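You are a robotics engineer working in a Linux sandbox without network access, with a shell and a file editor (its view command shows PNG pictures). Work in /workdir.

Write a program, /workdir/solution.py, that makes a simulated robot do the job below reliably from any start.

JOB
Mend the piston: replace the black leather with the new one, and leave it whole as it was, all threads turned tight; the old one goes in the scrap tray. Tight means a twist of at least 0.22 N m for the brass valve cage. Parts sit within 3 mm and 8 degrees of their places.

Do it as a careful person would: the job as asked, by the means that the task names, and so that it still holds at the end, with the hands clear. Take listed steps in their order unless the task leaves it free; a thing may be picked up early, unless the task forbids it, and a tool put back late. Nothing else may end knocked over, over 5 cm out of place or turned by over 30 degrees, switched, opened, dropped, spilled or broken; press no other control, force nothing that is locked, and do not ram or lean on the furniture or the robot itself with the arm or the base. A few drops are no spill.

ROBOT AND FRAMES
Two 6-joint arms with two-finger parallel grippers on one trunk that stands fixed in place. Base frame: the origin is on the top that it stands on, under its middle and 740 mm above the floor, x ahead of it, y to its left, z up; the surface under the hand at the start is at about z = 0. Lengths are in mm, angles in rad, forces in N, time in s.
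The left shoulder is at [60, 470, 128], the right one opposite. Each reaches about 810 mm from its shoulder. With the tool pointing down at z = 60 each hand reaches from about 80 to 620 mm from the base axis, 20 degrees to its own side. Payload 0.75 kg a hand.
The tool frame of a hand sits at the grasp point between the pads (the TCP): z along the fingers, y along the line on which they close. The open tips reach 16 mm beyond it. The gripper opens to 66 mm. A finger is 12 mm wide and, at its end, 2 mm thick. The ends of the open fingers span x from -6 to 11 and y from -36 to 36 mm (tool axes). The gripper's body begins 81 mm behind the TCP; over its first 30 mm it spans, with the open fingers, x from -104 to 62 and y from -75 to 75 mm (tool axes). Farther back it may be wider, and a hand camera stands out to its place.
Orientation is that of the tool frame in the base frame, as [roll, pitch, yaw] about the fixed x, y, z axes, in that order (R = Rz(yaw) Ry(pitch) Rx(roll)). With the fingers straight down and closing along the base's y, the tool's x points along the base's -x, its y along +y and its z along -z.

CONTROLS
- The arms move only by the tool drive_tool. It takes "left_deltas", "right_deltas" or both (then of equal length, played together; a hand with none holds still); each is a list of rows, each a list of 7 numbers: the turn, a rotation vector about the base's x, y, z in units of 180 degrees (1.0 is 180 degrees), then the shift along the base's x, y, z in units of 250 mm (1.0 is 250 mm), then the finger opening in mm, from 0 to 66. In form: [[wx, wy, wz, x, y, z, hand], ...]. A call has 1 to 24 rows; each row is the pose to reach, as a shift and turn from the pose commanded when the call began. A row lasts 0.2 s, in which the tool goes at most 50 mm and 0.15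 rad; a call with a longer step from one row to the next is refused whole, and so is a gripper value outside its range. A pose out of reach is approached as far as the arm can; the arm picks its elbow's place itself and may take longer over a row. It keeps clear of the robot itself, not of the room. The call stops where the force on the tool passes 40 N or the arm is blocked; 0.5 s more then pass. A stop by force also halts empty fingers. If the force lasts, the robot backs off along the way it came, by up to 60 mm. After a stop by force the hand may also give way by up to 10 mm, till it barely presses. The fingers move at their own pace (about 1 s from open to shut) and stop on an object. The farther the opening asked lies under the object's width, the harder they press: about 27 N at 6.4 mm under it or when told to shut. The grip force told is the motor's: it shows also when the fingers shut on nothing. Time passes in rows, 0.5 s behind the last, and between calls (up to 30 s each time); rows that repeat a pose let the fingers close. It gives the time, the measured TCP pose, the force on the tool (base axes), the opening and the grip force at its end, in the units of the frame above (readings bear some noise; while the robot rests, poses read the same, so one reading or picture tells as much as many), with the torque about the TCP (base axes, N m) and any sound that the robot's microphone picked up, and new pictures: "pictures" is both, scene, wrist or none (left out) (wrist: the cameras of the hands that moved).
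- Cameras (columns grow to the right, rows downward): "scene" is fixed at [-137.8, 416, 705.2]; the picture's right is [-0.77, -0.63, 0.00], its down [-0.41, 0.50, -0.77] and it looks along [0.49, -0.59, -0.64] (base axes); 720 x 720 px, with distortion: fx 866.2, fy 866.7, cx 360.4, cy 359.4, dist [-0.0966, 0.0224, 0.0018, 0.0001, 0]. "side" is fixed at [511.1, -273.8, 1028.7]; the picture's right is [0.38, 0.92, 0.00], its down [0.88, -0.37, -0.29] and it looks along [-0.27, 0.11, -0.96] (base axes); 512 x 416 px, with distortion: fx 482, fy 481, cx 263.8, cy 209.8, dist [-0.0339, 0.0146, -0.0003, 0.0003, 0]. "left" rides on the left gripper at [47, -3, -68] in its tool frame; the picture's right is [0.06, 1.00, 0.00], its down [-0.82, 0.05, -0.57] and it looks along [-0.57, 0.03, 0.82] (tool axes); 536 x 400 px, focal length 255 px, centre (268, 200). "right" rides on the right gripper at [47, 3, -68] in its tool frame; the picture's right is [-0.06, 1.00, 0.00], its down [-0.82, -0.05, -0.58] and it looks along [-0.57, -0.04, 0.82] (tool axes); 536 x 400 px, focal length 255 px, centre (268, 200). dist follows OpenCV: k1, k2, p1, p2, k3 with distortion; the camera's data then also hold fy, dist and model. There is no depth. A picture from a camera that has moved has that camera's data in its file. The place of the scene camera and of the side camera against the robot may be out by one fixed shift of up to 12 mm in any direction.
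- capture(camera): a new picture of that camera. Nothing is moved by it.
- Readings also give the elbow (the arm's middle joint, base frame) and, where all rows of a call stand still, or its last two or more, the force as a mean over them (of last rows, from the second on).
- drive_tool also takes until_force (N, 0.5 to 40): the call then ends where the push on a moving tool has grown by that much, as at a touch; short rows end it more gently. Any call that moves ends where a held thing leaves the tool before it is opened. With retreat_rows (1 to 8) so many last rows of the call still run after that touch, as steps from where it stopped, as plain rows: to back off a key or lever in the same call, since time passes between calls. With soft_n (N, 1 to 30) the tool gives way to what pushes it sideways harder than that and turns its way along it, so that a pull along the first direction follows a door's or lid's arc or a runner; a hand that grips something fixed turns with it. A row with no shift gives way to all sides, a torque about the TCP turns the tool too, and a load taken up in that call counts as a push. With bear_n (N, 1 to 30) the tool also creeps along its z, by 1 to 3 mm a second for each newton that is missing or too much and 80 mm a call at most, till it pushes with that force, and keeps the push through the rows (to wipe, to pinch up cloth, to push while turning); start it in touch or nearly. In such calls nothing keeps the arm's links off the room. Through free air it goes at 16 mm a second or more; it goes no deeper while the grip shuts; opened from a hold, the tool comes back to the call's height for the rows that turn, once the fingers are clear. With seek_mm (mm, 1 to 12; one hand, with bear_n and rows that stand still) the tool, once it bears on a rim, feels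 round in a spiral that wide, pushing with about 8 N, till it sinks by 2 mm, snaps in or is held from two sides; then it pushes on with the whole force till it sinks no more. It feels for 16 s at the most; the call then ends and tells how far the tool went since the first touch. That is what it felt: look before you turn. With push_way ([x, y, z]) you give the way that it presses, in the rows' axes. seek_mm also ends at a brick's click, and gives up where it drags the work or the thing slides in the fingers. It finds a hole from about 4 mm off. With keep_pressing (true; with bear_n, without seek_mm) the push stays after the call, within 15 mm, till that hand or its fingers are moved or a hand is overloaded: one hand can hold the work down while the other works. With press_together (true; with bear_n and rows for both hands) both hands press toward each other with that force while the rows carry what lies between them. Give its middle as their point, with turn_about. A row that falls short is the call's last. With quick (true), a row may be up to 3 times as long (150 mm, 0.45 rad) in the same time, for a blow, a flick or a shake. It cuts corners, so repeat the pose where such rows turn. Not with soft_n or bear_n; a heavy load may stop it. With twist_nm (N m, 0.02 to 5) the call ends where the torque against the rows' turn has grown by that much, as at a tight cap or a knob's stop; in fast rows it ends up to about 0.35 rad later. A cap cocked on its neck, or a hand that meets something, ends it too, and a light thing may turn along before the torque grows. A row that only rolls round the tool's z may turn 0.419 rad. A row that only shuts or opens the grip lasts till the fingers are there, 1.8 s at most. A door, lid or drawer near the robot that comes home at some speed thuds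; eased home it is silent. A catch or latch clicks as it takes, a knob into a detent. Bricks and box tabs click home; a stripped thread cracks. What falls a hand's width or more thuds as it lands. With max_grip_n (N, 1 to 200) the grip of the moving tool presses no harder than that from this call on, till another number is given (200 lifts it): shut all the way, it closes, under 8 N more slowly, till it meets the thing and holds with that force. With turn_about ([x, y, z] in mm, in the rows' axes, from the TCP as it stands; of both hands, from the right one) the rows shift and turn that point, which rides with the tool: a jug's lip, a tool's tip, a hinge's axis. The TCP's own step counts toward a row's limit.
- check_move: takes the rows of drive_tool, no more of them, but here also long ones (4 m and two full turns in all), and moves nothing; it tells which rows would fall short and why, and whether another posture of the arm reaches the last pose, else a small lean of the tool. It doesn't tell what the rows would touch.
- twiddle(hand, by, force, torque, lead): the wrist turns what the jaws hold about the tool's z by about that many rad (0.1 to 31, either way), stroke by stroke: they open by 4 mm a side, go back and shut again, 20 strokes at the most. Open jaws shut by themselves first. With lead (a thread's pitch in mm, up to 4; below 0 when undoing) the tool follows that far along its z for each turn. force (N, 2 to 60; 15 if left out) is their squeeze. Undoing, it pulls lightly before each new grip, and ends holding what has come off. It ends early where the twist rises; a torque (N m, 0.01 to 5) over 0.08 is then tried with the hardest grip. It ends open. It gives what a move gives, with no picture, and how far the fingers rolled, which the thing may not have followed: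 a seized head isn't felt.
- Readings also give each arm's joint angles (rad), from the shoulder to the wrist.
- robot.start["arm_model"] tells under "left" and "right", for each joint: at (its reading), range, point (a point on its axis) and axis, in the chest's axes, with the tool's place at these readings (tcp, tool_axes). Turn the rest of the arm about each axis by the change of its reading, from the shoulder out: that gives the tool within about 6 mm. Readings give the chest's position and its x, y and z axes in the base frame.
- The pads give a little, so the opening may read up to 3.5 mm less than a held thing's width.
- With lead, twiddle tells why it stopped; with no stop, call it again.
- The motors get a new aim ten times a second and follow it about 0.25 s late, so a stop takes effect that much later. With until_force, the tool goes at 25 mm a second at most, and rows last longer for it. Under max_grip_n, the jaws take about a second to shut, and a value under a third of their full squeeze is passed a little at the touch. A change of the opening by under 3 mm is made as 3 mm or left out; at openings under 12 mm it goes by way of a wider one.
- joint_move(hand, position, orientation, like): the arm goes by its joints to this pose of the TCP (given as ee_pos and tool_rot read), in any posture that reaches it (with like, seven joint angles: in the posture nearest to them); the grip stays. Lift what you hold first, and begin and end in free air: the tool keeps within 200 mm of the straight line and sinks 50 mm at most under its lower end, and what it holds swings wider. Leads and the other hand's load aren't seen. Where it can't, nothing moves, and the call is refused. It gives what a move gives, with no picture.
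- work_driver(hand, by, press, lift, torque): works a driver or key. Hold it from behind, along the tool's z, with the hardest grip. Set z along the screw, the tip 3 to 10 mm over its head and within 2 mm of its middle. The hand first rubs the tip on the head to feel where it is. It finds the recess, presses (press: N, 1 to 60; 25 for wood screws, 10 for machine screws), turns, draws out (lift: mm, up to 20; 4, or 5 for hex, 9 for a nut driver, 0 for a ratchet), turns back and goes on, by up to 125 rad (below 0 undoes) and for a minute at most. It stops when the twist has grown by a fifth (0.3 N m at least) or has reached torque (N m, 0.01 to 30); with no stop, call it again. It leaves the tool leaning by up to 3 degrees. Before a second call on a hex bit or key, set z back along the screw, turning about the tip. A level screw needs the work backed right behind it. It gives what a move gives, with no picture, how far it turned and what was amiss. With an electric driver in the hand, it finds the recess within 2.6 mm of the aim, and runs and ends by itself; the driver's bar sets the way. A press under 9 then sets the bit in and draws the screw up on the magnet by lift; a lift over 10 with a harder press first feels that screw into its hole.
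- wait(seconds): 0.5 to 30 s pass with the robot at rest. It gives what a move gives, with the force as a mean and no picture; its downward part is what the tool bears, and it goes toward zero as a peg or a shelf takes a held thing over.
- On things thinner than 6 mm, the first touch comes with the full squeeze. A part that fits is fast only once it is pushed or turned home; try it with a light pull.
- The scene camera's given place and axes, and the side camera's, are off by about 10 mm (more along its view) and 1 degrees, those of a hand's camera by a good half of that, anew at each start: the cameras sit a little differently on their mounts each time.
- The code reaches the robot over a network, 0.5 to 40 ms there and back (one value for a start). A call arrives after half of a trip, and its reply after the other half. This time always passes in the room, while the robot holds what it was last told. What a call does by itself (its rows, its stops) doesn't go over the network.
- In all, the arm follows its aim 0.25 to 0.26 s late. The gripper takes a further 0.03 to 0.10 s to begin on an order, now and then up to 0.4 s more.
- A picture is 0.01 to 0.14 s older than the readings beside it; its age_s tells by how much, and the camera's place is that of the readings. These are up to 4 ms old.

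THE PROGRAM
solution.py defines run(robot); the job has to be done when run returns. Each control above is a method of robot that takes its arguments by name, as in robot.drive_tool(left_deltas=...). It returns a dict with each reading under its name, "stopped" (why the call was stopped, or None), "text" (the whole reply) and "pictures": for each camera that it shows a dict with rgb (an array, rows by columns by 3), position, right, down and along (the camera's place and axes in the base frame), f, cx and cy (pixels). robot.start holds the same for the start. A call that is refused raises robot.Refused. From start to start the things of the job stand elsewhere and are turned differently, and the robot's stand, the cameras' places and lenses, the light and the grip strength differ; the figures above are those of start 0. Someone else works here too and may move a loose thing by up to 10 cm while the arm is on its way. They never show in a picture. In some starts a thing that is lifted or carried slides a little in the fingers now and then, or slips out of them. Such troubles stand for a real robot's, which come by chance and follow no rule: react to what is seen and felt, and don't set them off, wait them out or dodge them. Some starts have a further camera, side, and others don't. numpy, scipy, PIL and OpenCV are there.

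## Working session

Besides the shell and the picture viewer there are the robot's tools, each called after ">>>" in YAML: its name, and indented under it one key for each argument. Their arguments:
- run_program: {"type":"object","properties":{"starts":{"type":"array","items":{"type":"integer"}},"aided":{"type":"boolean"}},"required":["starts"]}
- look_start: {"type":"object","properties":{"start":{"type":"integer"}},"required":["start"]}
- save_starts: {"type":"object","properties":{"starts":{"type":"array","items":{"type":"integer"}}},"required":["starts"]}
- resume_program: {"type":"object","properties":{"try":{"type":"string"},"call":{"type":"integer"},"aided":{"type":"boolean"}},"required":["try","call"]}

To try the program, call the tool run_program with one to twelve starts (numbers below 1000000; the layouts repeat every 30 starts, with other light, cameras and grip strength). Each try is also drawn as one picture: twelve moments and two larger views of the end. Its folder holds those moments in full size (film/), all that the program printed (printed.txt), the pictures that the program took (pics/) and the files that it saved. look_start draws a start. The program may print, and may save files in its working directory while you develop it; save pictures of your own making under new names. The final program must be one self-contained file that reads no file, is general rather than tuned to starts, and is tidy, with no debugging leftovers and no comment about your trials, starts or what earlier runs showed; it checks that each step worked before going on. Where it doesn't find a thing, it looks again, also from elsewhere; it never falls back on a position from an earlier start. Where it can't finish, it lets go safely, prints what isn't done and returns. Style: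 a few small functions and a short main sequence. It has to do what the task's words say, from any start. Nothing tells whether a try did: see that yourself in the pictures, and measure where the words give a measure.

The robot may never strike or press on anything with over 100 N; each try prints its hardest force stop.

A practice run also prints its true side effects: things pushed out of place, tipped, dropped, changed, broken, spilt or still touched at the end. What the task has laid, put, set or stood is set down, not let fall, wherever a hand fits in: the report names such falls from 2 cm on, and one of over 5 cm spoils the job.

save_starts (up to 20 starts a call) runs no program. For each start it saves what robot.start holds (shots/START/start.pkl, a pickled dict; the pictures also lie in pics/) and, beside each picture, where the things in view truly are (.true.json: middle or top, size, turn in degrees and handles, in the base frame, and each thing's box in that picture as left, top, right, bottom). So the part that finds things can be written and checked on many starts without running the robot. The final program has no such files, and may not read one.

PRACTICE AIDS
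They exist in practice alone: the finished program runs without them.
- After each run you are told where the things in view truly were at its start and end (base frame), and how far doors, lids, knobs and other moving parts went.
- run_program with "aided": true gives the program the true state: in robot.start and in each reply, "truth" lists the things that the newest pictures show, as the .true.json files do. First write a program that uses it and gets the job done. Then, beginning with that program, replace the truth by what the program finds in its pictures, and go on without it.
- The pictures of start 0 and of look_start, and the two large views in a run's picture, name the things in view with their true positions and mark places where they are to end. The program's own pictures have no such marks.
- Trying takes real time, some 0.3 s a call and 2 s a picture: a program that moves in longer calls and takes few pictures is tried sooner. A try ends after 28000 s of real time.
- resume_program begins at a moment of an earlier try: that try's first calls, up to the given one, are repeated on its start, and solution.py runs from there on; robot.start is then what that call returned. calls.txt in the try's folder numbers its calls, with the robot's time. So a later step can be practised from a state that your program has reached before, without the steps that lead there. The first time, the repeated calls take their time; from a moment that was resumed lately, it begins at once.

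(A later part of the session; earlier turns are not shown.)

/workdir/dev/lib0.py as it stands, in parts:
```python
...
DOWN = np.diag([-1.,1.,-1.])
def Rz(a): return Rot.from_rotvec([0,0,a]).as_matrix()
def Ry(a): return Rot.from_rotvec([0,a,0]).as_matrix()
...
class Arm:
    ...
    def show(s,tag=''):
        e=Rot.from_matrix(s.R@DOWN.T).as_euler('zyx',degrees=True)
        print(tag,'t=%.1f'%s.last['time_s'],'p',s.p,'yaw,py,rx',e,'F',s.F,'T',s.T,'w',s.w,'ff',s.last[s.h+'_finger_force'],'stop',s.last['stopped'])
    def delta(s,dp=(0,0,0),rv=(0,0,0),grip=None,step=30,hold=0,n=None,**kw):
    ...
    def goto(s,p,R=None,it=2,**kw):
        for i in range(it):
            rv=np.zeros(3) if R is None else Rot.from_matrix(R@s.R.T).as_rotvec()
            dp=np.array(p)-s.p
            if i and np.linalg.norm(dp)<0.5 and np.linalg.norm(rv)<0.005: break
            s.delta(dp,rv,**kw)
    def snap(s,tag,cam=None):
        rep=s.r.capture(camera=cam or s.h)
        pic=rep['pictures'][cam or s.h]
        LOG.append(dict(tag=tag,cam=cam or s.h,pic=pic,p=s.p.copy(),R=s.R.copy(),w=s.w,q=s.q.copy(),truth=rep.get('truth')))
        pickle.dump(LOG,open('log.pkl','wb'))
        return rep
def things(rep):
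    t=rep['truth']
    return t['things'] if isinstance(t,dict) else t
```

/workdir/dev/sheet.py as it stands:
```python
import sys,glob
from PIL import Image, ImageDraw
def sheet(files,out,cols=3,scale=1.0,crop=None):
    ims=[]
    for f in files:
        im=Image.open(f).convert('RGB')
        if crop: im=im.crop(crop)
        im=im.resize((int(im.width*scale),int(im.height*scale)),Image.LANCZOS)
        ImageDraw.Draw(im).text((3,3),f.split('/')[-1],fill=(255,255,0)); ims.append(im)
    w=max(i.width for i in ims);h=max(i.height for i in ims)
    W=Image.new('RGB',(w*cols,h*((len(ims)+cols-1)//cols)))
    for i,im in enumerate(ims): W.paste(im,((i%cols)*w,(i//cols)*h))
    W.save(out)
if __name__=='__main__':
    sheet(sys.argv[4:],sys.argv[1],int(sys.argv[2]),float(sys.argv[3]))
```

>>> run_program:
  starts: [0]
  aided: true

```text
start 0: the program ran to its end; ended at 114 s after 89 calls; force stops 0; side effects: none; picture: runs/005_start0/film.png
truly, at the start (base frame, mm): piston body middle [295.0, -120.0, 61.0], turned -90.0 degrees; new leather middle [154.0, -170.0, 9.0], turned 58.0 degrees; brass spacer ring middle [295.0, -120.0, 55.0], turned -90.0 degrees; new leather middle [295.0, -120.0, 77.0], turned -90.0 degrees; brass poppet middle [295.0, -120.0, 109.0], turned -90.0 degrees; brass valve cage middle [295.0, -120.0, 116.0], turned -90.0 degrees; black leather middle [295.0, -120.0, 47.0], turned -90.0 degrees; scrap tray top [352.0, 121.0, 4.0], turned -7.0 degrees; scrap tray middle [352.0, 121.0, 15.0], turned -97.0 degrees; piston leaflet middle [536.0, -428.0, 133.0], turned -95.0 degrees
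truly, at the end (base frame, mm): piston body middle [295.0, -120.0, 61.0], turned -89.0 degrees; new leather middle [154.0, -170.0, 9.0], turned 58.0 degrees; brass spacer ring middle [295.0, -120.0, 55.0], turned -89.0 degrees; new leather middle [295.0, -120.0, 77.0], turned -89.0 degrees; brass poppet middle [294.0, -121.0, 109.0], turned -89.0 degrees; brass valve cage middle [295.0, -120.0, 123.0], turned 90.0 degrees; black leather middle [295.0, -120.0, 47.0], turned -89.0 degrees; scrap tray top [352.0, 121.0, 4.0], turned -7.0 degrees; scrap tray middle [352.0, 121.0, 15.0], turned -97.0 degrees; piston leaflet middle [536.0, -428.0, 133.0], turned -95.0 degrees
 ] F [ -6.1 -12.3 -17.8] T [ 0.46 -0.53 -0.04] w 31.3 ff 27.1 stop None
      piston body [295.0, -122.0, 62.0] -90.0 2 [16.0, 108.0]
      brass valve cage [296.0, -124.0, 122.0] 90.0 2 [77.0, 168.0]
back t=79.8 p [ 297.4 -123.7  169.2] yaw,py,rx [119.09   1.45  -2.77] F [ 2.4  2.3 -3.3] T [-0.19 -0.07 -0.06] w 31.3 ff 27.2 stop None
at cage t=86.0 p [ 294.3 -120.4  167. ] yaw,py,rx [-59.79  -0.02   0.14] F [ 8.7 12.5  2.6] T [-0.18  0.18  0.  ] w 50.1 ff 0.2 stop None
grip t=87.2 p [ 294.3 -120.6  167.9] yaw,py,rx [-59.79  -0.38   0.22] F [5.6 8.4 0. ] T [ 0.05 -0.06  0.03] w 30.8 ff 27.4 stop None
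turn t=90.1 p [ 295.3 -125.3  168.3] yaw,py,rx [29.88  2.35 -0.52] F [ -6.8 -10.7  -5.7] T [ 0.3  -0.28 -0.1 ] w 30.8 ff 26.9 stop None
turn t=93.0 p [ 299.6 -126.4  169.9] yaw,py,rx [118.98   1.61  -2.6 ] F [ -5.6 -10.3 -11.9] T [ 0.55 -0.53 -0.07] w 31.1 ff 27.4 stop None
      piston body [296.0, -122.0, 62.0] -90.0 3 [15.0, 109.0]
      brass valve cage [298.0, -124.0, 123.0] -90.0 3 [77.0, 169.0]
pull t=94.1 p [ 298.2 -126.5  170.9] yaw,py,rx [119.33   2.05  -3.32] F [ -6.5 -10.4 -17.7] T [ 0.46 -0.51 -0.04] w 31.5 ff 27.4 stop None
      piston body [295.0, -122.0, 62.0] -90.0 3 [16.0, 109.0]
      brass valve cage [296.0, -124.0, 123.0] -90.0 3 [78.0, 169.0]
back t=95.2 p [ 298.4 -125.1  170.6] yaw,py,rx [119.5    1.83  -3.01] F [ 0.7 -0.8 -6.2] T [-0.21 -0.04 -0.05] w 31.3 ff 27.2 stop None
at cage t=101.6 p [ 294.1 -120.4  171. ] yaw,py,rx [-60.02  -0.04   0.35] F [-5.2 -7.2 -4.4] T [ 0.07  0.07 -0.01] w 50.1 ff 0.1 stop None
grip t=102.7 p [ 294.5 -120.1  171.1] yaw,py,rx [-60.02  -0.19   0.31] F [-6.8 -9.2 -0.6] T [ 0.29 -0.33  0.  ] w 30.8 ff 26.9 stop None
turn t=105.7 p [ 296.5 -122.3  171.9] yaw,py,rx [29.07  1.65 -0.09] F [ -7.4 -10.7  -0.1] T [-0.06 -0.36 -0.07] w 30.8 ff 27.7 stop None
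turn t=108.7 p [ 298.9 -120.5  172.2] yaw,py,rx [118.58   1.42  -2.01] F [-3.8 -6.7 -0.4] T [ 0.42 -0.24 -0.09] w 30.8 ff 26.9 stop None
      piston body [296.0, -120.0, 61.0] -89.0 1 [16.0, 107.0]
      brass valve cage [297.0, -120.0, 124.0] 89.0 1 [79.0, 169.0]
pull t=109.8 p [ 297.1 -121.   172.5] yaw,py,rx [119.09   1.3   -2.56] F [-6.  -9.9 -8.6] T [ 0.59 -0.43 -0.05] w 31.1 ff 27.5 stop None
      piston body [295.0, -120.0, 61.0] -89.0 1 [16.0, 107.0]
      brass valve cage [296.0, -121.0, 124.0] 90.0 1 [79.0, 168.0]
back t=111.0 p [ 297.1 -120.4  172.4] yaw,py,rx [119.2    1.25  -2.54] F [-0.8  1.1  2.7] T [-0.32  0.16 -0.06] w 31.1 ff 26.9 stop None
```

```bash
cd /workdir; cat runs/005_start0/printed.txt | cut -c1-200 | head -52; python3 dev/sheet.py pics/s.png 3 1 $(ls runs/005_start0/pics/*_right.png | sed -n '2p;3p;15p')
```

```text
at cage t=10.0 p [ 294.8 -121.4  162. ] yaw,py,rx [-60.19   0.06   0.17] F [3.2 5.8 0.4] T [-0.15 -0.01 -0.01] w 49.9 ff 0.0 stop None
grip t=11.2 p [ 294.9 -121.5  162.1] yaw,py,rx [-60.31   0.06   0.17] F [3.  5.  0.8] T [-0.11  0.02  0.01] w 30.8 ff 26.7 stop None
turn t=14.1 p [ 295.5 -125.7  162.8] yaw,py,rx [29.19  2.   -0.29] F [-6.7 -9.3 -4.4] T [ 0.3  -0.21 -0.08] w 30.8 ff 27.0 stop None
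turn t=17.0 p [ 299.3 -126.   164.3] yaw,py,rx [118.52   1.18  -2.47] F [-1.4 -4.9 -8.5] T [ 0.23 -0.35 -0.05] w 31.1 ff 26.8 stop None
      piston body [296.0, -122.0, 62.0] -89.0 3 [15.0, 109.0]
      brass valve cage [298.0, -125.0, 118.0] 90.0 3 [72.0, 164.0]
pull t=18.1 p [ 297.7 -126.3  164.7] yaw,py,rx [118.8    1.53  -3.  ] F [ -6.2 -10.5 -16.2] T [ 0.5  -0.51 -0.03] w 31.3 ff 26.9 stop None
      piston body [295.0, -122.0, 62.0] -90.0 3 [15.0, 109.0]
      brass valve cage [296.0, -125.0, 118.0] 90.0 3 [72.0, 164.0]
back t=19.3 p [ 297.8 -125.   164.5] yaw,py,rx [119.09   1.34  -2.84] F [ 0.4  0.1 -2.4] T [-0.31 -0.04 -0.02] w 31.3 ff 27.0 stop None
at cage t=24.7 p [ 294.3 -119.5  164.8] yaw,py,rx [-60.02  -0.34  -0.07] F [ 1.5  2.3 -1.2] T [-0.25  0.14 -0.01] w 50.1 ff 0.0 stop None
grip t=25.9 p [ 294.4 -119.5  164.9] yaw,py,rx [-60.02  -0.34  -0.07] F [-2.3 -4.4  0.1] T [ 0.09 -0.15 -0.01] w 30.8 ff 26.7 stop None
turn t=28.8 p [ 296.4 -123.4  165.5] yaw,py,rx [29.3   1.99 -0.09] F [-5.1 -9.8 -3.3] T [-0.05 -0.39 -0.05] w 30.8 ff 27.3 stop None
turn t=31.7 p [ 299.2 -122.2  166.6] yaw,py,rx [118.92   1.57  -2.57] F [-4.  -7.3 -3.7] T [ 0.39 -0.35 -0.03] w 31.1 ff 26.8 stop None
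      piston body [296.0, -121.0, 61.0] -89.0 2 [16.0, 107.0]
      brass valve cage [297.0, -121.0, 119.0] -90.0 2 [74.0, 164.0]
pull t=32.8 p [ 297.3 -122.6  167.5] yaw,py,rx [119.33   1.93  -3.19] F [ -6.5 -11.9 -17.1] T [ 0.48 -0.52 -0.05] w 31.3 ff 26.9 stop None
      piston body [295.0, -121.0, 62.0] -90.0 1 [16.0, 107.0]
      brass valve cage [296.0, -121.0, 119.0] -90.0 1 [74.0, 164.0]
back t=34.0 p [ 297.8 -121.   167.1] yaw,py,rx [119.5    1.63  -2.77] F [ 2.   2.1 -4.7] T [-0.18 -0.02 -0.05] w 31.1 ff 27.2 stop None
at cage t=39.8 p [ 294.4 -120.4  163.4] yaw,py,rx [-59.97   0.06  -0.3 ] F [ 7.6 12.8  2.5] T [-0.2   0.04  0.02] w 49.9 ff 0.0 stop None
grip t=40.9 p [ 294.4 -120.9  163.2] yaw,py,rx [-60.02   0.09   0.08] F [3.7 5.9 0. ] T [ 0.23 -0.17  0.  ] w 30.8 ff 26.6 stop None
turn t=43.8 p [ 294.4 -126.   164.2] yaw,py,rx [28.97  2.34 -0.74] F [-5.7 -9.8 -6.9] T [ 0.18 -0.39 -0.03] w 30.8 ff 27.0 stop None
turn t=46.8 p [ 299.1 -127.7  165.8] yaw,py,rx [118.29   1.56  -2.73] F [ -3.9  -6.8 -11.5] T [ 0.4  -0.4  -0.11] w 31.3 ff 26.7 stop None
      piston body [296.0, -122.0, 62.0] -90.0 3 [15.0, 109.0]
      brass valve cage [297.0, -125.0, 120.0] 89.0 3 [74.0, 166.0]
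pull t=47.9 p [ 296.6 -127.5  166.7] yaw,py,rx [119.09   1.6   -3.32] F [ -5.  -10.9 -17. ] T [ 0.39 -0.61 -0.05] w 31.5 ff 27.5 stop None
      piston body [295.0, -122.0, 62.0] -90.0 3 [16.0, 109.0]
      brass valve cage [295.0, -125.0, 121.0] 90.0 3 [75.0, 167.0]
back t=49.1 p [ 296.7 -126.1  166.9] yaw,py,rx [119.2    1.51  -3.01] F [ 2.4  0.7 -5.7] T [-0.24 -0.09 -0.05] w 31.5 ff 26.9 stop None
at cage t=54.9 p [ 293.6 -121.2  165.1] yaw,py,rx [-59.91  -0.11  -0.14] F [-0.5 -1.1 -4. ] T [ 0.27 -0.07 -0.03] w 50.4 ff 0.0 stop None
grip t=56.0 p [ 294.  -120.8  165.3] yaw,py,rx [-59.91  -0.17  -0.1 ] F [-1.4 -2.  -2.1] T [ 0.31 -0.25 -0.03] w 30.8 ff 27.7 stop None
turn t=58.9 p [ 295.1 -124.9  166. ] yaw,py,rx [29.31  2.05 -0.45] F [ -6.9 -10.8  -5.8] T [ 0.13 -0.47 -0.04] w 30.8 ff 27.2 stop None
turn t=61.8 p [ 299.2 -125.1  167.5] yaw,py,rx [118.69   1.52  -2.66] F [-2.9 -6.2 -2.3] T [ 0.06 -0.44 -0.08] w 31.1 ff 27.2 stop None
      piston body [296.0, -122.0, 62.0] -90.0 2 [15.0, 108.0]
      brass valve cage [297.0, -124.0, 121.0] -90.0 3 [75.0, 167.0]
pull t=63.0 p [ 297.6 -125.4  168.4] yaw,py,rx [119.09   1.81  -3.17] F [ -7.6 -10.7 -17.1] T [ 0.39 -0.65 -0.05] w 31.3 ff 26.7 stop None
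      piston body [295.0, -122.0, 62.0] -90.0 2 [16.0, 108.0]
      brass valve cage [296.0, -124.0, 121.0] -90.0 2 [76.0, 167.0]
back t=64.1 p [ 296.7 -123.9  168. ] yaw,py,rx [119.32   1.79  -2.97] F [ 1.  -0.6 -6.5] T [-0.22 -0.1  -0.06] w 31.3 ff 27.1 stop None
at cage t=70.5 p [ 293.6 -122.1  166.5] yaw,py,rx [-60.31   0.19  -0.31] F [-0.9 -2.2 -5.4] T [ 0.27 -0.12 -0.05] w 50.1 ff 0.1 stop None
grip t=71.6 p [ 294.2 -121.5  166.6] yaw,py,rx [-60.31  -0.09  -0.08] F [-1.2 -2.  -0.1] T [ 0.24 -0.21  0.  ] w 30.8 ff 26.7 stop None
turn t=74.5 p [ 294.5 -125.3  167.1] yaw,py,rx [28.81  1.98 -0.79] F [ -6.8 -10.8  -7. ] T [ 0.38 -0.28 -0.08] w 30.8 ff 26.4 stop None
turn t=77.5 p [ 298.7 -125.5  168.5] yaw,py,rx [118.41   1.29  -2.26] F [-2.1 -6.7 -7.9] T [ 0.18 -0.33 -0.07] w 31.1 ff 27.3 stop None
      piston body [296.0, -122.0, 62.0] -90.0 3 [15.0, 108.0]
      brass valve cage [297.0, -124.0, 122.0] 90.0 3 [76.0, 168.0]
pull t=78.7 p [ 297.3 -124.9  169.4] yaw,py,rx [118.92   1.58  -2.9 ] F [ -6.1 -12.3 -17.8] T [ 0.46 -0.53 -0.04] w 31.3 ff 27.1 stop None
      piston body [295.0, -122.0, 62.0] -90.0 2 [16.0, 108.0]
      brass valve cage [296.0, -124.0, 122.0] 90.0 2 [77.0, 168.0]
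back t=79.8 p [ 297.4 -123.7  169.2] yaw,py,rx [119.09   1.45  -2.77] F [ 2.4  2.3 -3.3] T [-0.19 -0.07 -0.06] w 31.3 ff 27.2 stop None
at cage t=86.0 p [ 294.3 -120.4  167. ] yaw,py,rx [-59.79  -0.02   0.14] F [ 8.7 12.5  2.6] T [-0.18  0.18  0.  ] w 50.1 ff 0.2 stop None
grip t=87.2 p [ 294.3 -120.6  167.9] yaw,py,rx [-59.79  -0.38   0.22] F [5.6 8.4 0. ] T [ 0.05 -0.06  0.03] w 30.8 ff 27.4 stop None
```

View /workdir/pics/s.png

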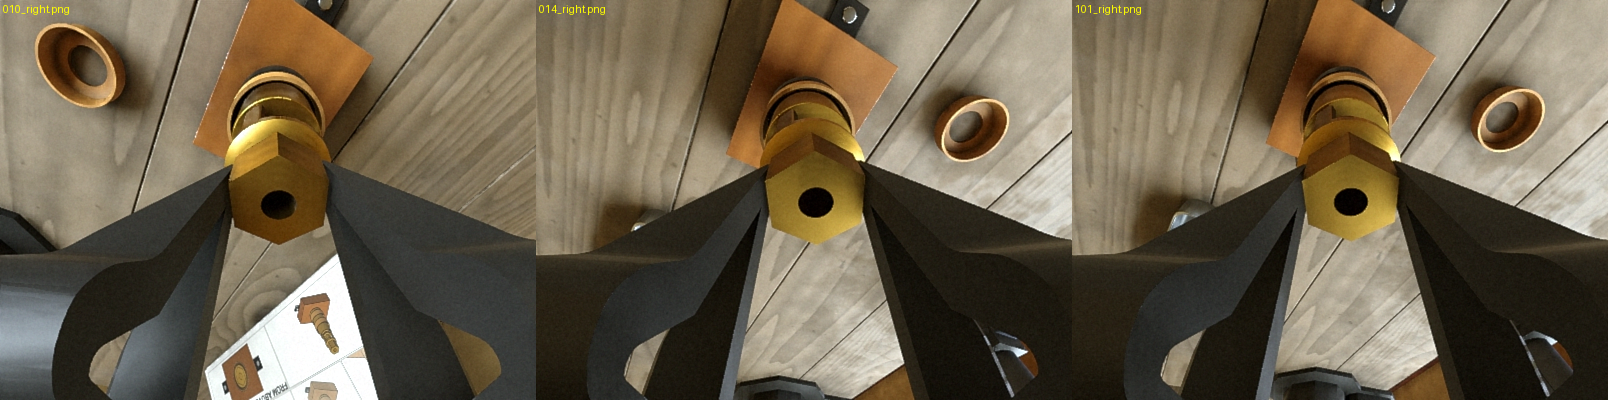

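```bash
cd /workdir; cat >> dev/lib0.py <<'EOF'
def pt(rep,names=None):
    for t in things(rep):
        if 'centre' in t and 'leaflet' not in t['name'] and 'tray' not in t['name'] and (names is None or any(n in t['name'] for n in names)): print('     ',t['name'],t['centre'],t['yaw'],t['tilt'],t['foot_top_z'])
def Y(d): return Rz(np.radians(d))@DOWN
EOF
cat > dev/e4.py <<'EOF'
def run(robot):
    a=Arm(robot,'right'); l=Arm(robot,'left')
    P=np.array([295,-120,0.])
    a.goto([P[0],P[1]-0.5,169],Y(-60),it=3,grip=50); a.show('at cage')
    a.delta(grip=0); a.show('grip')
    a.goto([P[0],P[1]-0.5,171],Y(0),it=1); a.show('turned')
    for i in range(6):
        a.delta([0,0,10],n=3);a.show('pull')
        pt(a.snap('p%d'%i),['cage','body','poppet'])
    a.goto([P[0],P[1],260],Y(0),it=1)
    a.goto([P[0]-70,P[1],260],Y(0),it=1); pt(a.snap('back'))
    a.goto([P[0]-70,P[1]-160,260],Y(0),it=1)
    a.goto([P[0]-30,P[1]-160,110],Y(0),it=2); a.show('low')
    a.delta([0,0,-30],n=10,until_force=8); a.show('touch'); pt(a.snap('touch'),['cage'])
    a.delta(grip=60)
    a.delta([0,0,100]); a.snap('cage')
    a.goto([P[0]-40,P[1],200],Y(0),it=2); pt(a.snap('stem'))
    a.goto([P[0],P[1],170],Y(0),it=2); pt(a.snap('stem'))
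    a.goto([P[0]-50,P[1],150],Y(0),it=2); pt(a.snap('stem'))
    a.goto([P[0]-50,P[1],110],Y(0),it=2); pt(a.snap('stem'))
    a.snap('scene','scene')
EOF
cat dev/lib0.py dev/e4.py > solution.py
```

```text
(no output)
```

>>> resume_program:
  try: "005_start0"
  call: 89
  aided: true

```text
start 0: the program ran to its end; ended at 145 s after 41 calls; force stops 2, the hardest at 50 N; side effects: none; picture: runs/006_start0/film.png
truly, at the start (base frame, mm): piston body middle [295.0, -120.0, 61.0], turned -90.0 degrees; new leather middle [154.0, -170.0, 9.0], turned 58.0 degrees; brass spacer ring middle [295.0, -120.0, 55.0], turned -90.0 degrees; new leather middle [295.0, -120.0, 77.0], turned -90.0 degrees; brass poppet middle [295.0, -120.0, 109.0], turned -90.0 degrees; brass valve cage middle [295.0, -120.0, 116.0], turned -90.0 degrees; black leather middle [295.0, -120.0, 47.0], turned -90.0 degrees; scrap tray top [352.0, 121.0, 4.0], turned -7.0 degrees; scrap tray middle [352.0, 121.0, 15.0], turned -97.0 degrees; piston leaflet middle [536.0, -428.0, 133.0], turned -95.0 degrees
truly, at the end (base frame, mm): piston body middle [262.0, -277.0, 45.0], turned -92.0 degrees; new leather middle [154.0, -170.0, 9.0], turned 58.0 degrees; brass spacer ring middle [262.0, -277.0, 39.0], turned -92.0 degrees; new leather middle [262.0, -277.0, 61.0], turned -91.0 degrees; brass poppet middle [262.0, -277.0, 93.0], turned -92.0 degrees; brass valve cage middle [262.0, -277.0, 108.0], turned 153.0 degrees; black leather middle [262.0, -277.0, 31.0], turned -92.0 degrees; scrap tray top [352.0, 121.0, 4.0], turned -7.0 degrees; scrap tray middle [352.0, 121.0, 15.0], turned -97.0 degrees; piston leaflet middle [536.0, -428.0, 133.0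], turned -95.0 degrees
6.0] 152.0 4 [160.0, 252.0]
      black leather [233.0, -114.0, 129.0] -90.0 4 [118.0, 140.0]
low t=133.5 p [ 269.3 -279.9  151.2] yaw,py,rx [ 0.51 -4.44  3.96] F [1.3 1.  4.2] T [-0.16 -0.15 -0.09] w 31.5 ff 26.8 stop stopped in row 2 (right hand): the force on the tool passed its limit at 49 N (the readings are from after the stop); the commanded pose is now the measured one
touch t=134.6 p [ 269.2 -280.3  151.3] yaw,py,rx [ 0.79 -4.48  3.87] F [-1.8 -0.5  2.9] T [-0.11 -0.28  0.03] w 31.5 ff 27.1 stop stopped in row 3 (right hand): the force on the tool changed by as much as was asked; the commanded pose now lies on the row's line, as far along as the tool got
      brass valve cage [268.0, -278.0, 108.0] 153.0 3 [62.0, 154.0]
      piston body [262.0, -277.0, 45.0] -92.0 0 [0.0, 90.0]
      new leather [154.0, -170.0, 9.0] 58.0 0 [0.0, 18.0]
      brass spacer ring [262.0, -277.0, 39.0] -92.0 0 [26.0, 52.0]
      new leather [262.0, -277.0, 61.0] -91.0 0 [52.0, 70.0]
      brass poppet [262.0, -277.0, 93.0] -92.0 0 [75.0, 112.0]
      brass valve cage [262.0, -277.0, 108.0] 153.0 0 [63.0, 152.0]
      black leather [262.0, -277.0, 31.0] -92.0 0 [22.0, 40.0]
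      piston body [262.0, -277.0, 45.0] -92.0 0 [0.0, 90.0]
      new leather [154.0, -170.0, 9.0] 58.0 0 [0.0, 18.0]
      brass spacer ring [262.0, -277.0, 39.0] -92.0 0 [26.0, 52.0]
      new leather [262.0, -277.0, 61.0] -91.0 0 [52.0, 70.0]
      brass poppet [262.0, -277.0, 93.0] -92.0 0 [75.0, 112.0]
      brass valve cage [262.0, -277.0, 108.0] 153.0 0 [63.0, 152.0]
      black leather [262.0, -277.0, 31.0] -92.0 0 [22.0, 40.0]
      piston body [262.0, -277.0, 45.0] -92.0 0 [0.0, 90.0]
      new leather [154.0, -170.0, 9.0] 58.0 0 [0.0, 18.0]
      brass spacer ring [262.0, -277.0, 39.0] -92.0 0 [26.0, 52.0]
      new leather [262.0, -277.0, 61.0] -91.0 0 [52.0, 70.0]
      brass poppet [262.0, -277.0, 93.0] -92.0 0 [75.0, 112.0]
      brass valve cage [262.0, -277.0, 108.0] 153.0 0 [63.0, 152.0]
      black leather [262.0, -277.0, 31.0] -92.0 0 [22.0, 40.0]
      piston body [262.0, -277.0, 45.0] -92.0 0 [0.0, 90.0]
      new leather [154.0, -170.0, 9.0] 58.0 0 [0.0, 18.0]
      brass spacer ring [262.0, -277.0, 39.0] -92.0 0 [26.0, 52.0]
      new leather [262.0, -277.0, 61.0] -91.0 0 [52.0, 70.0]
      brass poppet [262.0, -277.0, 93.0] -92.0 0 [75.0, 112.0]
      brass valve cage [262.0, -277.0, 108.0] 153.0 0 [63.0, 152.0]
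      black leather [262.0, -277.0, 31.0] -92.0 0 [22.0, 40.0]
```

```bash
cd /workdir; cat runs/006_start0/printed.txt | cut -c1-260 | head -28; cat runs/006_start0/calls.txt | head -12; python3 dev/sheet.py pics/s.png 3 1 $(ls runs/006_start0/pics/*_right.png | tail -6)
```

```text
at cage t=116.7 p [ 295.4 -120.6  169.1] yaw,py,rx [-60.19  -0.11  -0.13] F [ 7.4 11.2  0.1] T [ 0.17 -0.14 -0.01] w 49.9 ff 0.1 stop None
grip t=117.8 p [ 294.8 -120.4  169.6] yaw,py,rx [-59.97  -0.07  -0.16] F [ 9.3 13.5  0.8] T [ 0.08 -0.12 -0.06] w 30.8 ff 26.8 stop None
turned t=119.9 p [ 294.1 -124.1  170.1] yaw,py,rx [-0.33  1.72  0.44] F [-0.8 -1.3 -1.2] T [ 0.27 -0.42 -0.04] w 30.8 ff 26.7 stop None
pull t=121.0 p [ 290.9 -124.8  173.7] yaw,py,rx [ 0.1   2.18 -0.27] F [ -6.3  -8.4 -17.4] T [ 0.45 -0.28 -0.03] w 30.8 ff 27.2 stop None
      piston body [293.0, -122.0, 65.0] -90.0 2 [19.0, 111.0]
      brass poppet [292.0, -123.0, 113.0] -90.0 2 [94.0, 132.0]
      brass valve cage [291.0, -123.0, 128.0] 151.0 2 [82.0, 173.0]
pull t=122.2 p [ 290.3 -125.2  183.5] yaw,py,rx [ 0.35  2.46 -0.68] F [ -6.   -7.7 -16.5] T [ 0.2  -0.06 -0.01] w 30.8 ff 27.1 stop None
      piston body [293.0, -123.0, 75.0] -90.0 2 [28.0, 121.0]
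      brass poppet [291.0, -124.0, 123.0] -90.0 2 [104.0, 142.0]
      brass valve cage [291.0, -124.0, 137.0] 152.0 2 [92.0, 183.0]
pull t=123.3 p [ 290.6 -125.2  192.6] yaw,py,rx [ 0.3   2.57 -0.79] F [ -5.5  -8.7 -15.9] T [ 0.26 -0.06 -0.02] w 30.8 ff 27.1 stop None
      piston body [293.0, -123.0, 84.0] -90.0 2 [37.0, 130.0]
      brass poppet [291.0, -124.0, 132.0] -90.0 2 [113.0, 151.0]
      brass valve cage [291.0, -124.0, 146.0] 152.0 2 [101.0, 192.0]
pull t=124.4 p [ 291.  -124.7  202.8] yaw,py,rx [ 0.47  2.46 -0.74] F [ -5.7  -8.  -18. ] T [ 0.26 -0.07  0.02] w 30.8 ff 26.8 stop None
      piston body [293.0, -122.0, 94.0] -90.0 2 [48.0, 140.0]
      brass poppet [292.0, -123.0, 142.0] -90.0 2 [123.0, 161.0]
      brass valve cage [291.0, -123.0, 156.0] 152.0 2 [111.0, 202.0]
pull t=125.5 p [ 290.9 -124.7  212.6] yaw,py,rx [ 0.41  2.57 -0.68] F [ -7.   -8.5 -17.5] T [ 0.21 -0.04  0.03] w 30.8 ff 26.7 stop None
      piston body [293.0, -122.0, 103.0] -90.0 2 [57.0, 150.0]
      brass poppet [291.0, -123.0, 152.0] -90.0 2 [133.0, 170.0]
      brass valve cage [291.0, -123.0, 166.0] 152.0 2 [121.0, 212.0]
pull t=126.7 p [ 291.3 -124.2  225.3] yaw,py,rx [ 0.4   2.4  -0.51] F [ -8.5 -10.8 -18.2] T [ 0.25 -0.09 -0.01] w 30.8 ff 26.9 stop None
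      piston body [294.0, -122.0, 116.0] -90.0 2 [70.0, 162.0]
      brass poppet [292.0, -123.0, 164.0] -90.0 2 [145.0, 183.0]
      brass valve cage [292.0, -123.0, 179.0] 152.0 2 [133.0, 224.0]
      piston body [232.0, -114.0, 143.0] -90.0 4 [97.0, 190.0]
1 3.1 s drive_tool
2 4.9 s drive_tool
3 7.0 s drive_tool
4 7.7 s drive_tool
5 8.6 s drive_tool
6 9.3 s drive_tool
7 10.0 s drive_tool
8 11.2 s drive_tool
9 11.2 s capture
10 14.1 s drive_tool
11 17.0 s drive_tool
12 17.0 s capture
```

View /workdir/pics/s.png

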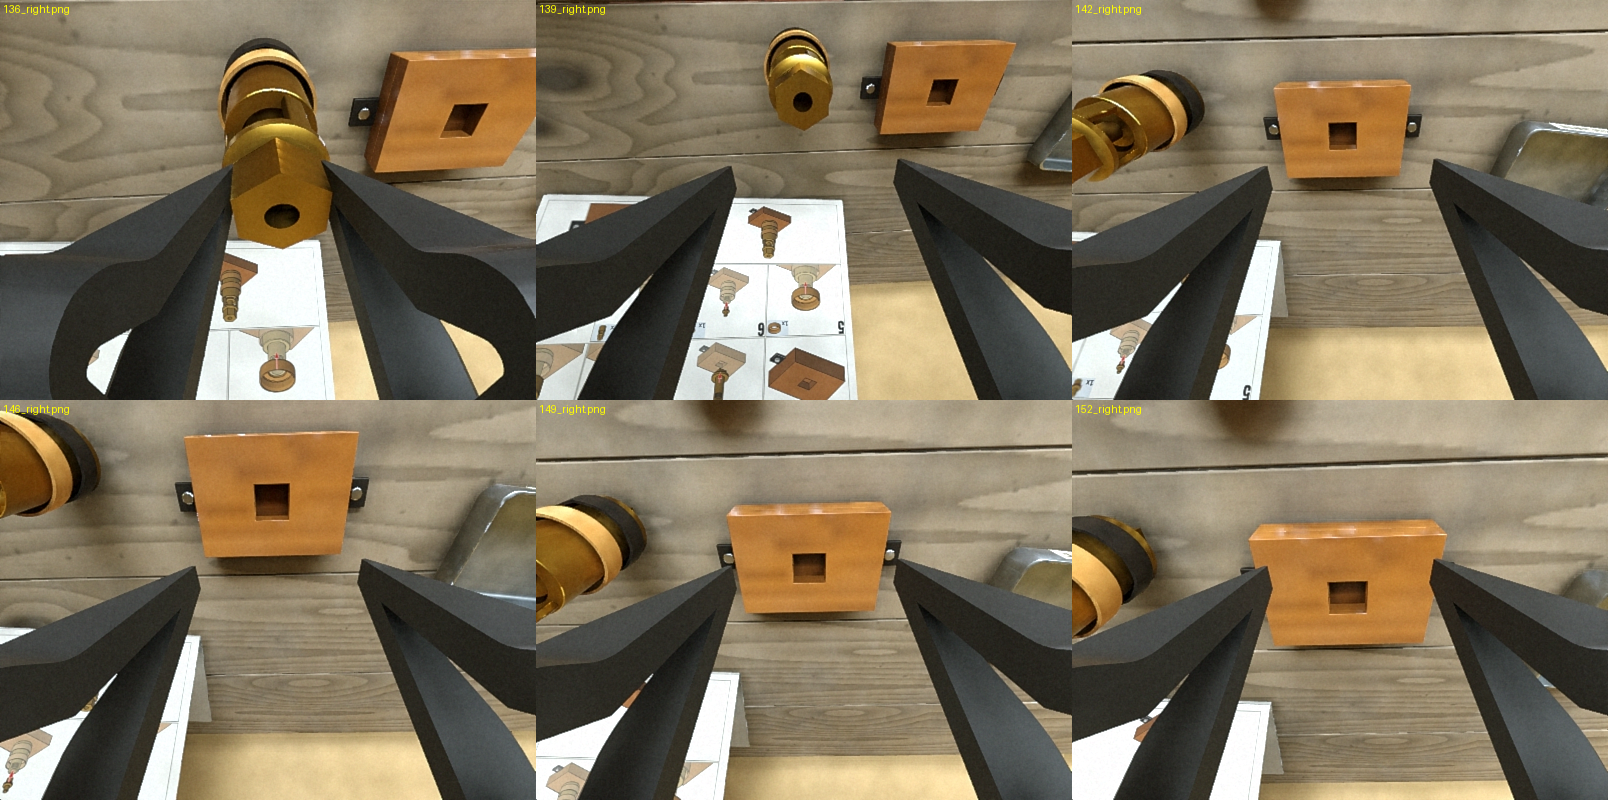

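```bash
cd /workdir; cat > dev/e4.py <<'EOF'
def run(robot):
    a=Arm(robot,'right'); l=Arm(robot,'left')
    P=np.array([295,-120,0.])
    z=169
    for i in range(12):
        a.goto([P[0],P[1]-0.5,z],Y(-60),it=3,grip=50)
        a.delta(grip=0); a.show('grip')
        a.delta([0,0,1],[0,0,np.pi],n=20); a.show('turn')
        pt(a.snap('t%d'%i),['cage','body'])
        a.delta([0,0,12],n=4); a.show('pull')
        rep=a.snap('p%d'%i); pt(rep,['cage','body'])
        T={t['name']:t for t in things(rep)}
        if T['piston body']['centre'][2]<62.5 and T['brass valve cage']['centre'][2]>126+i: break
        a.delta([0,0,-13],n=4); a.show('back')
        a.delta(grip=50)
        a.delta(rv=[0,0,-np.pi],n=9)
        z+=1
    print('FREE',i)
    a.delta([0,0,60],n=10)
    pt(a.snap('up'))
    a.goto([P[0],P[1],260],Y(0),it=1)
    a.goto([P[0]-70,P[1],260],Y(0),it=1); pt(a.snap('back'))
    a.goto([P[0]-70,P[1]-160,260],Y(0),it=1)
    a.goto([P[0]-30,P[1]-160,110],Y(0),it=2); a.show('low')
    a.delta([0,0,-30],n=10,until_force=8); a.show('touch'); pt(a.snap('touch'),['cage'])
    a.delta(grip=60)
    a.delta([0,0,100]); a.snap('cage')
    a.goto([P[0]-40,P[1],200],Y(0),it=2); pt(a.snap('stem'))
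    a.goto([P[0],P[1],170],Y(0),it=2); a.snap('stem')
    a.goto([P[0]-50,P[1],150],Y(0),it=2); a.snap('stem')
    a.goto([P[0]-50,P[1],110],Y(0),it=2); a.snap('stem')
    a.snap('scene','scene')
EOF
cat dev/lib0.py dev/e4.py > solution.py
```

```text
(no output)
```

>>> resume_program:
  try: "005_start0"
  call: 89
  aided: true

```text
start 0: the program ran to its end; ended at 162 s after 45 calls; force stops 0; side effects: none; picture: runs/007_start0/film.png
truly, at the start (base frame, mm): piston body middle [295.0, -120.0, 61.0], turned -90.0 degrees; new leather middle [154.0, -170.0, 9.0], turned 58.0 degrees; brass spacer ring middle [295.0, -120.0, 55.0], turned -90.0 degrees; new leather middle [295.0, -120.0, 77.0], turned -90.0 degrees; brass poppet middle [295.0, -120.0, 109.0], turned -90.0 degrees; brass valve cage middle [295.0, -120.0, 116.0], turned -90.0 degrees; black leather middle [295.0, -120.0, 47.0], turned -90.0 degrees; scrap tray top [352.0, 121.0, 4.0], turned -7.0 degrees; scrap tray middle [352.0, 121.0, 15.0], turned -97.0 degrees; piston leaflet middle [536.0, -428.0, 133.0], turned -95.0 degrees
truly, at the end (base frame, mm): piston body middle [294.0, -120.0, 61.0], turned -90.0 degrees; new leather middle [154.0, -170.0, 9.0], turned 58.0 degrees; brass spacer ring middle [294.0, -120.0, 55.0], turned -90.0 degrees; new leather middle [294.0, -120.0, 77.0], turned -90.0 degrees; brass poppet middle [294.0, -121.0, 109.0], turned -90.0 degrees; brass valve cage middle [266.0, -280.0, 45.0], turned -29.0 degrees; black leather middle [294.0, -120.0, 47.0], turned -90.0 degrees; scrap tray top [352.0, 121.0, 4.0], turned -7.0 degrees; scrap tray middle [352.0, 121.0, 15.0], turned -97.0 degrees; piston leaflet middle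 [536.0, -428.0, 133.0], turned -95.0 degrees
p None
grip t=132.6 p [ 295.2 -120.1  172.8] yaw,py,rx [-59.79  -0.13   0.41] F [-4.8 -6.7 -0.2] T [-0.1  -0.12  0.  ] w 30.8 ff 27.4 stop None
turn t=137.1 p [ 296.9 -120.8  173.1] yaw,py,rx [119.5    1.32  -1.93] F [-3.8 -6.3 -0.3] T [0.04 0.04 0.  ] w 30.8 ff 26.4 stop None
      piston body [294.0, -120.0, 61.0] -90.0 0 [16.0, 106.0]
      brass valve cage [295.0, -120.0, 125.0] 91.0 1 [80.0, 170.0]
pull t=138.6 p [ 296.5 -120.5  182.3] yaw,py,rx [120.01   1.27  -2.45] F [ -7.4 -10.7  -9.3] T [ 0.29 -0.19 -0.04] w 30.8 ff 26.9 stop None
      piston body [294.0, -120.0, 61.0] -90.0 0 [16.0, 106.0]
      brass valve cage [295.0, -120.0, 134.0] 91.0 2 [89.0, 179.0]
FREE 1
      piston body [294.0, -120.0, 61.0] -90.0 0 [16.0, 106.0]
      new leather [154.0, -170.0, 9.0] 58.0 0 [0.0, 18.0]
      brass spacer ring [294.0, -120.0, 55.0] -90.0 0 [42.0, 68.0]
      new leather [294.0, -120.0, 77.0] -90.0 0 [68.0, 86.0]
      brass poppet [294.0, -121.0, 109.0] -90.0 0 [91.0, 128.0]
      brass valve cage [296.0, -118.0, 194.0] 91.0 2 [148.0, 239.0]
      black leather [294.0, -120.0, 47.0] -90.0 0 [38.0, 56.0]
      piston body [294.0, -120.0, 61.0] -90.0 0 [16.0, 106.0]
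      new leather [154.0, -170.0, 9.0] 58.0 0 [0.0, 18.0]
      brass spacer ring [294.0, -120.0, 55.0] -90.0 0 [42.0, 68.0]
      new leather [294.0, -120.0, 77.0] -90.0 0 [68.0, 86.0]
      brass poppet [294.0, -121.0, 109.0] -90.0 0 [91.0, 128.0]
      brass valve cage [227.0, -117.0, 211.0] -29.0 1 [166.0, 256.0]
      black leather [294.0, -120.0, 47.0] -90.0 0 [38.0, 56.0]
low t=149.9 p [ 263.7 -282.3  107.3] yaw,py,rx [-0.32  0.06 -0.09] F [-2.3 -3.2 -1.2] T [-0.1   0.22 -0.03] w 30.8 ff 27.6 stop None
touch t=152.0 p [ 265.9 -279.7   92.8] yaw,py,rx [-0.32 -0.23 -0.04] F [-1.1 -1.6 -3.1] T [ 0.21 -0.2  -0.01] w 30.8 ff 27.2 stop stopped in row 8 (right hand): the force on the tool changed by as much as was asked; the commanded pose now lies on the row's line, as far along as the tool got
      brass valve cage [266.0, -279.0, 45.0] -29.0 0 [0.0, 89.0]
      piston body [294.0, -120.0, 61.0] -90.0 0 [16.0, 106.0]
      new leather [154.0, -170.0, 9.0] 58.0 0 [0.0, 18.0]
      brass spacer ring [294.0, -120.0, 55.0] -90.0 0 [42.0, 68.0]
      new leather [294.0, -120.0, 77.0] -90.0 0 [68.0, 86.0]
      brass poppet [294.0, -121.0, 109.0] -90.0 0 [91.0, 128.0]
      brass valve cage [266.0, -280.0, 45.0] -29.0 0 [0.0, 89.0]
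      black leather [294.0, -120.0, 47.0] -90.0 0 [38.0, 56.0]
```

```bash
cd /workdir; cat runs/007_start0/printed.txt | cut -c1-260 | head -9; tail -12 runs/007_start0/calls.txt; python3 dev/sheet.py pics/s.png 3 1.2 $(ls runs/007_start0/pics/*_right.png | tail -9)
```

```text
grip t=117.8 p [ 294.5 -121.8  169.1] yaw,py,rx [-59.97  -0.01  -0.19] F [ 7.   9.  -0.9] T [-0.06 -0.02 -0.02] w 31.1 ff 26.9 stop None
turn t=122.3 p [ 298.1 -128.   171.3] yaw,py,rx [118.58   1.48  -2.5 ] F [ -4.   -8.2 -10.7] T [ 0.34 -0.46 -0.11] w 31.3 ff 27.1 stop None
      piston body [296.0, -122.0, 62.0] -89.0 4 [15.0, 109.0]
      brass valve cage [297.0, -126.0, 125.0] -90.0 4 [79.0, 171.0]
pull t=123.6 p [ 295.  -127.2  176.2] yaw,py,rx [119.5    1.94  -3.27] F [ -2.8  -5.4 -15.6] T [ 0.26 -0.41 -0.09] w 31.5 ff 26.9 stop None
      piston body [294.0, -123.0, 66.0] -90.0 3 [20.0, 112.0]
      brass valve cage [294.0, -126.0, 129.0] -89.0 3 [84.0, 175.0]
back t=125.0 p [ 295.4 -124.8  171.9] yaw,py,rx [119.78   1.48  -2.43] F [5.  7.2 1.8] T [-0.32 -0.05 -0.02] w 31.3 ff 26.9 stop None
grip t=132.6 p [ 295.2 -120.1  172.8] yaw,py,rx [-59.79  -0.13   0.41] F [-4.8 -6.7 -0.2] T [-0.1  -0.12  0.  ] w 30.8 ff 27.4 stop None
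123 156.9 s drive_tool
124 156.9 s capture
125 157.8 s drive_tool
126 158.5 s drive_tool
127 158.6 s capture
128 159.5 s drive_tool
129 160.2 s drive_tool
130 160.2 s capture
131 161.1 s drive_tool
132 161.9 s drive_tool
133 161.9 s capture
134 162.0 s capture
```

View /workdir/pics/s.png

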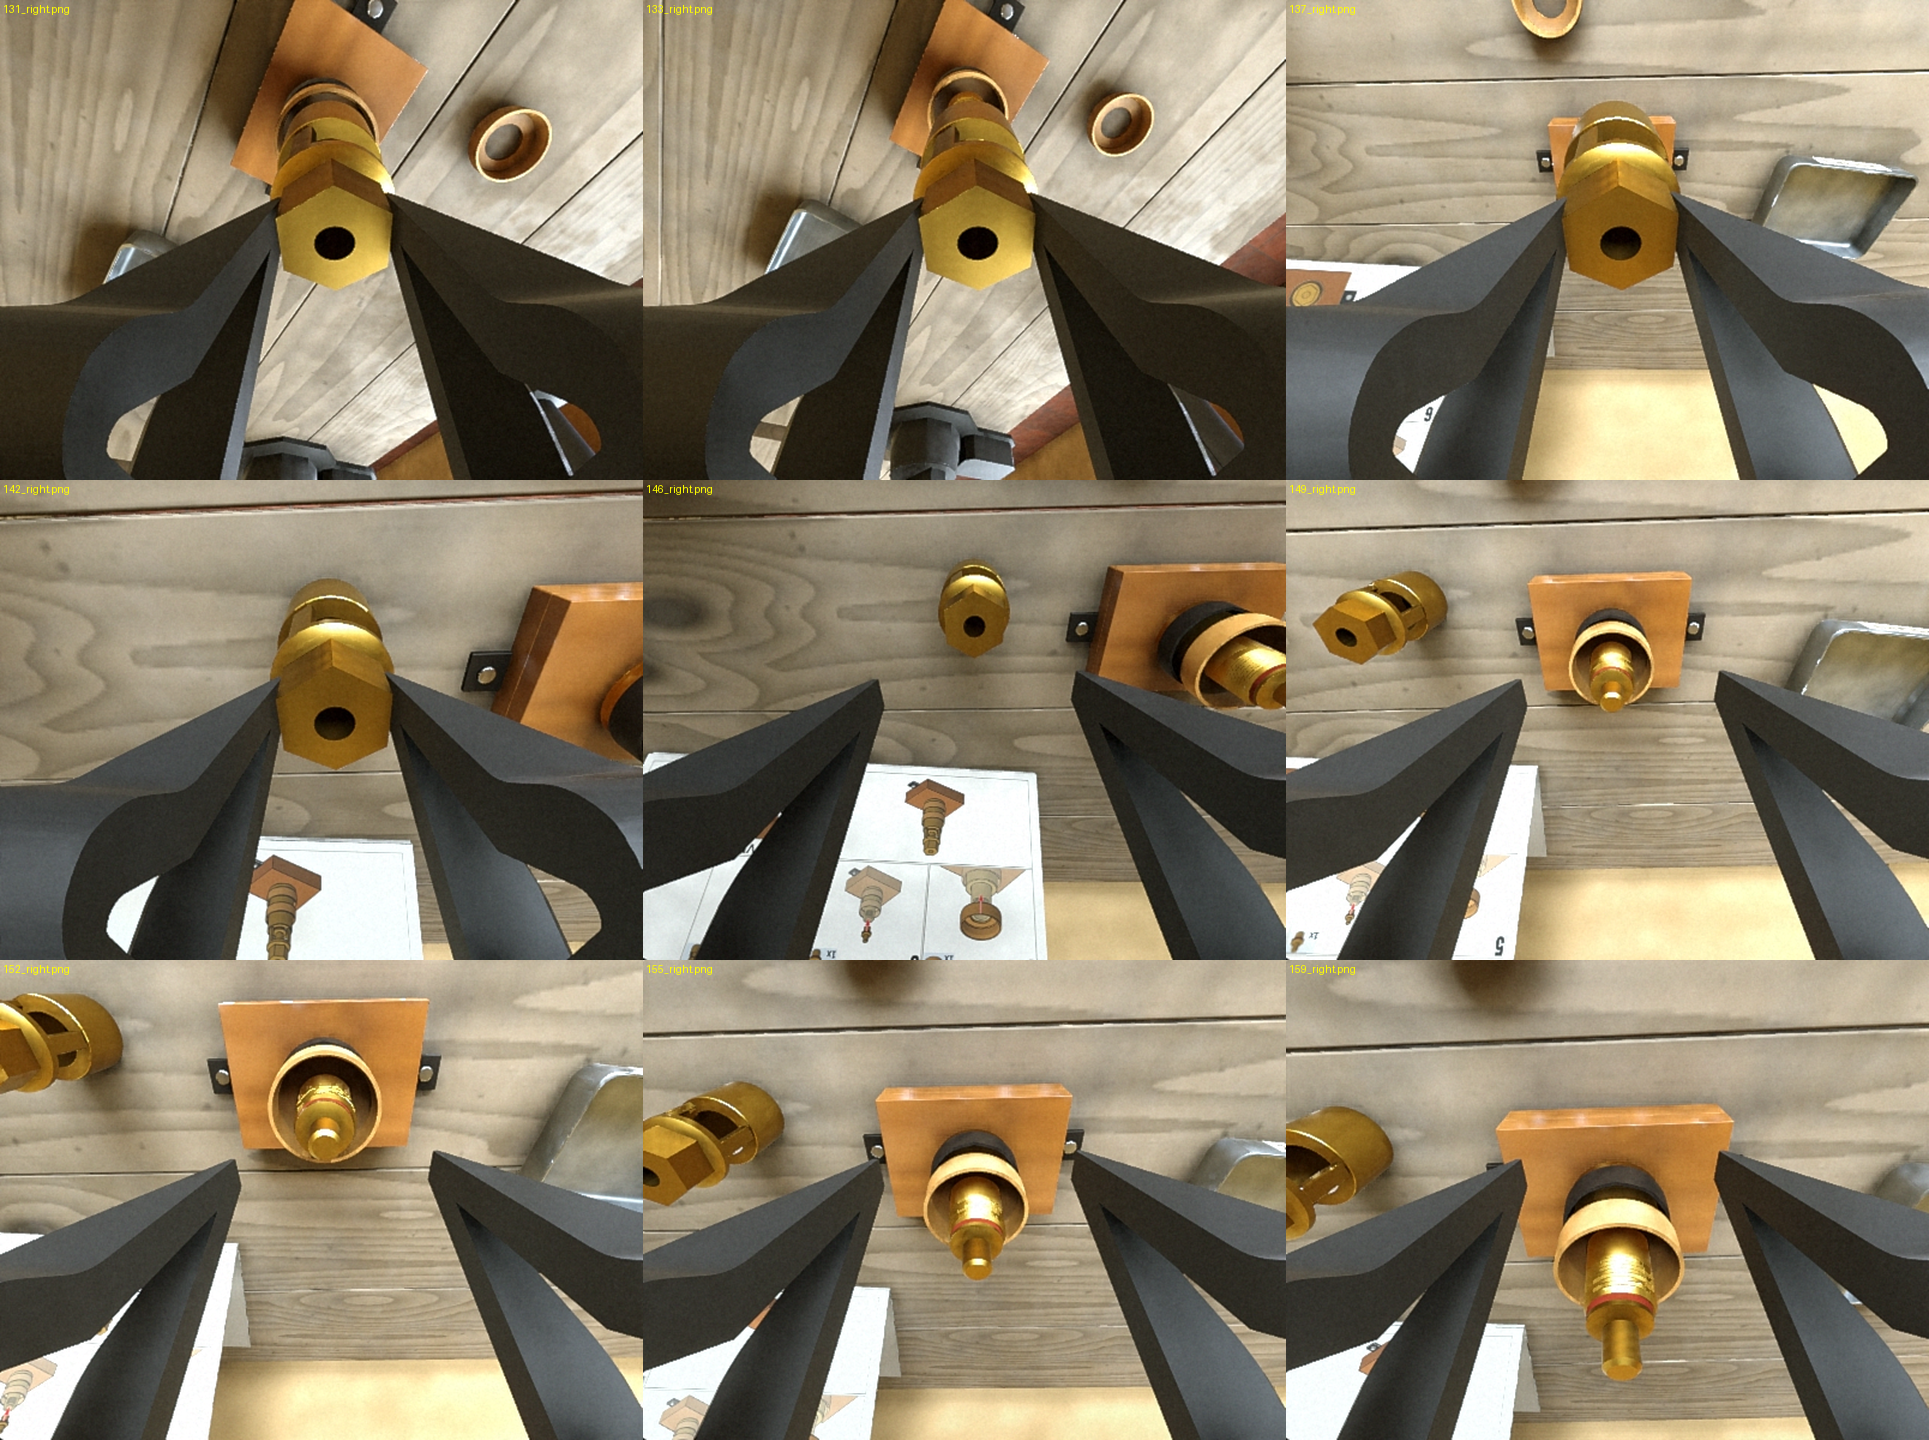

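```bash
cd /workdir; cat > dev/e5.py <<'EOF'
def run(robot):
    a=Arm(robot,'right'); l=Arm(robot,'left')
    P=np.array([294.5,-120.5,0.])
    a.delta([0,0,80],grip=66)
    for k,(z,spot,zt) in enumerate([(90,(200,-280),22),(72,(150,-250),30),(60,(200,10),22)]):
        a.goto([P[0],P[1],180],Y(0),it=2,grip=66)
        a.goto([P[0],P[1],z+30],Y(0),it=2); a.snap('pre')
        a.goto([P[0],P[1],z],Y(0),it=3); a.show('at'); a.snap('at')
        a.delta(grip=0,max_grip_n=10); a.show('grip'); pt(a.snap('grip'))
        for i in range(4):
            a.delta([0,0,(158-z)/4],n=6); a.show('lift')
            pt(a.snap('lift'),['poppet','body',['new l','ring','black'][k]])
        a.goto([P[0],P[1],190],Y(0),it=1)
        a.goto([spot[0],spot[1],190],Y(0),it=1); a.snap('carry')
        a.goto([spot[0],spot[1],zt+15],Y(0),it=2); a.show('low')
        a.delta([0,0,-30],n=15,until_force=6); a.show('touch'); pt(a.snap('touch'),[['new l','ring','black'][k]])
        a.delta(grip=66)
        a.delta([0,0,40]); a.snap('down')
        a.delta([0,0,130])
    a.goto([P[0]-50,P[1],180],Y(0),it=2); a.snap('stem')
    a.goto([P[0]-60,P[1],100],Y(0),it=2); pt(a.snap('stem'))
    a.goto([P[0]-70,P[1],60],Ry(-0.5)@Y(0),it=2); a.snap('stem')
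    a.snap('scene','scene')
EOF
cat dev/lib0.py dev/e5.py > solution.py
```

```text
(no output)
```

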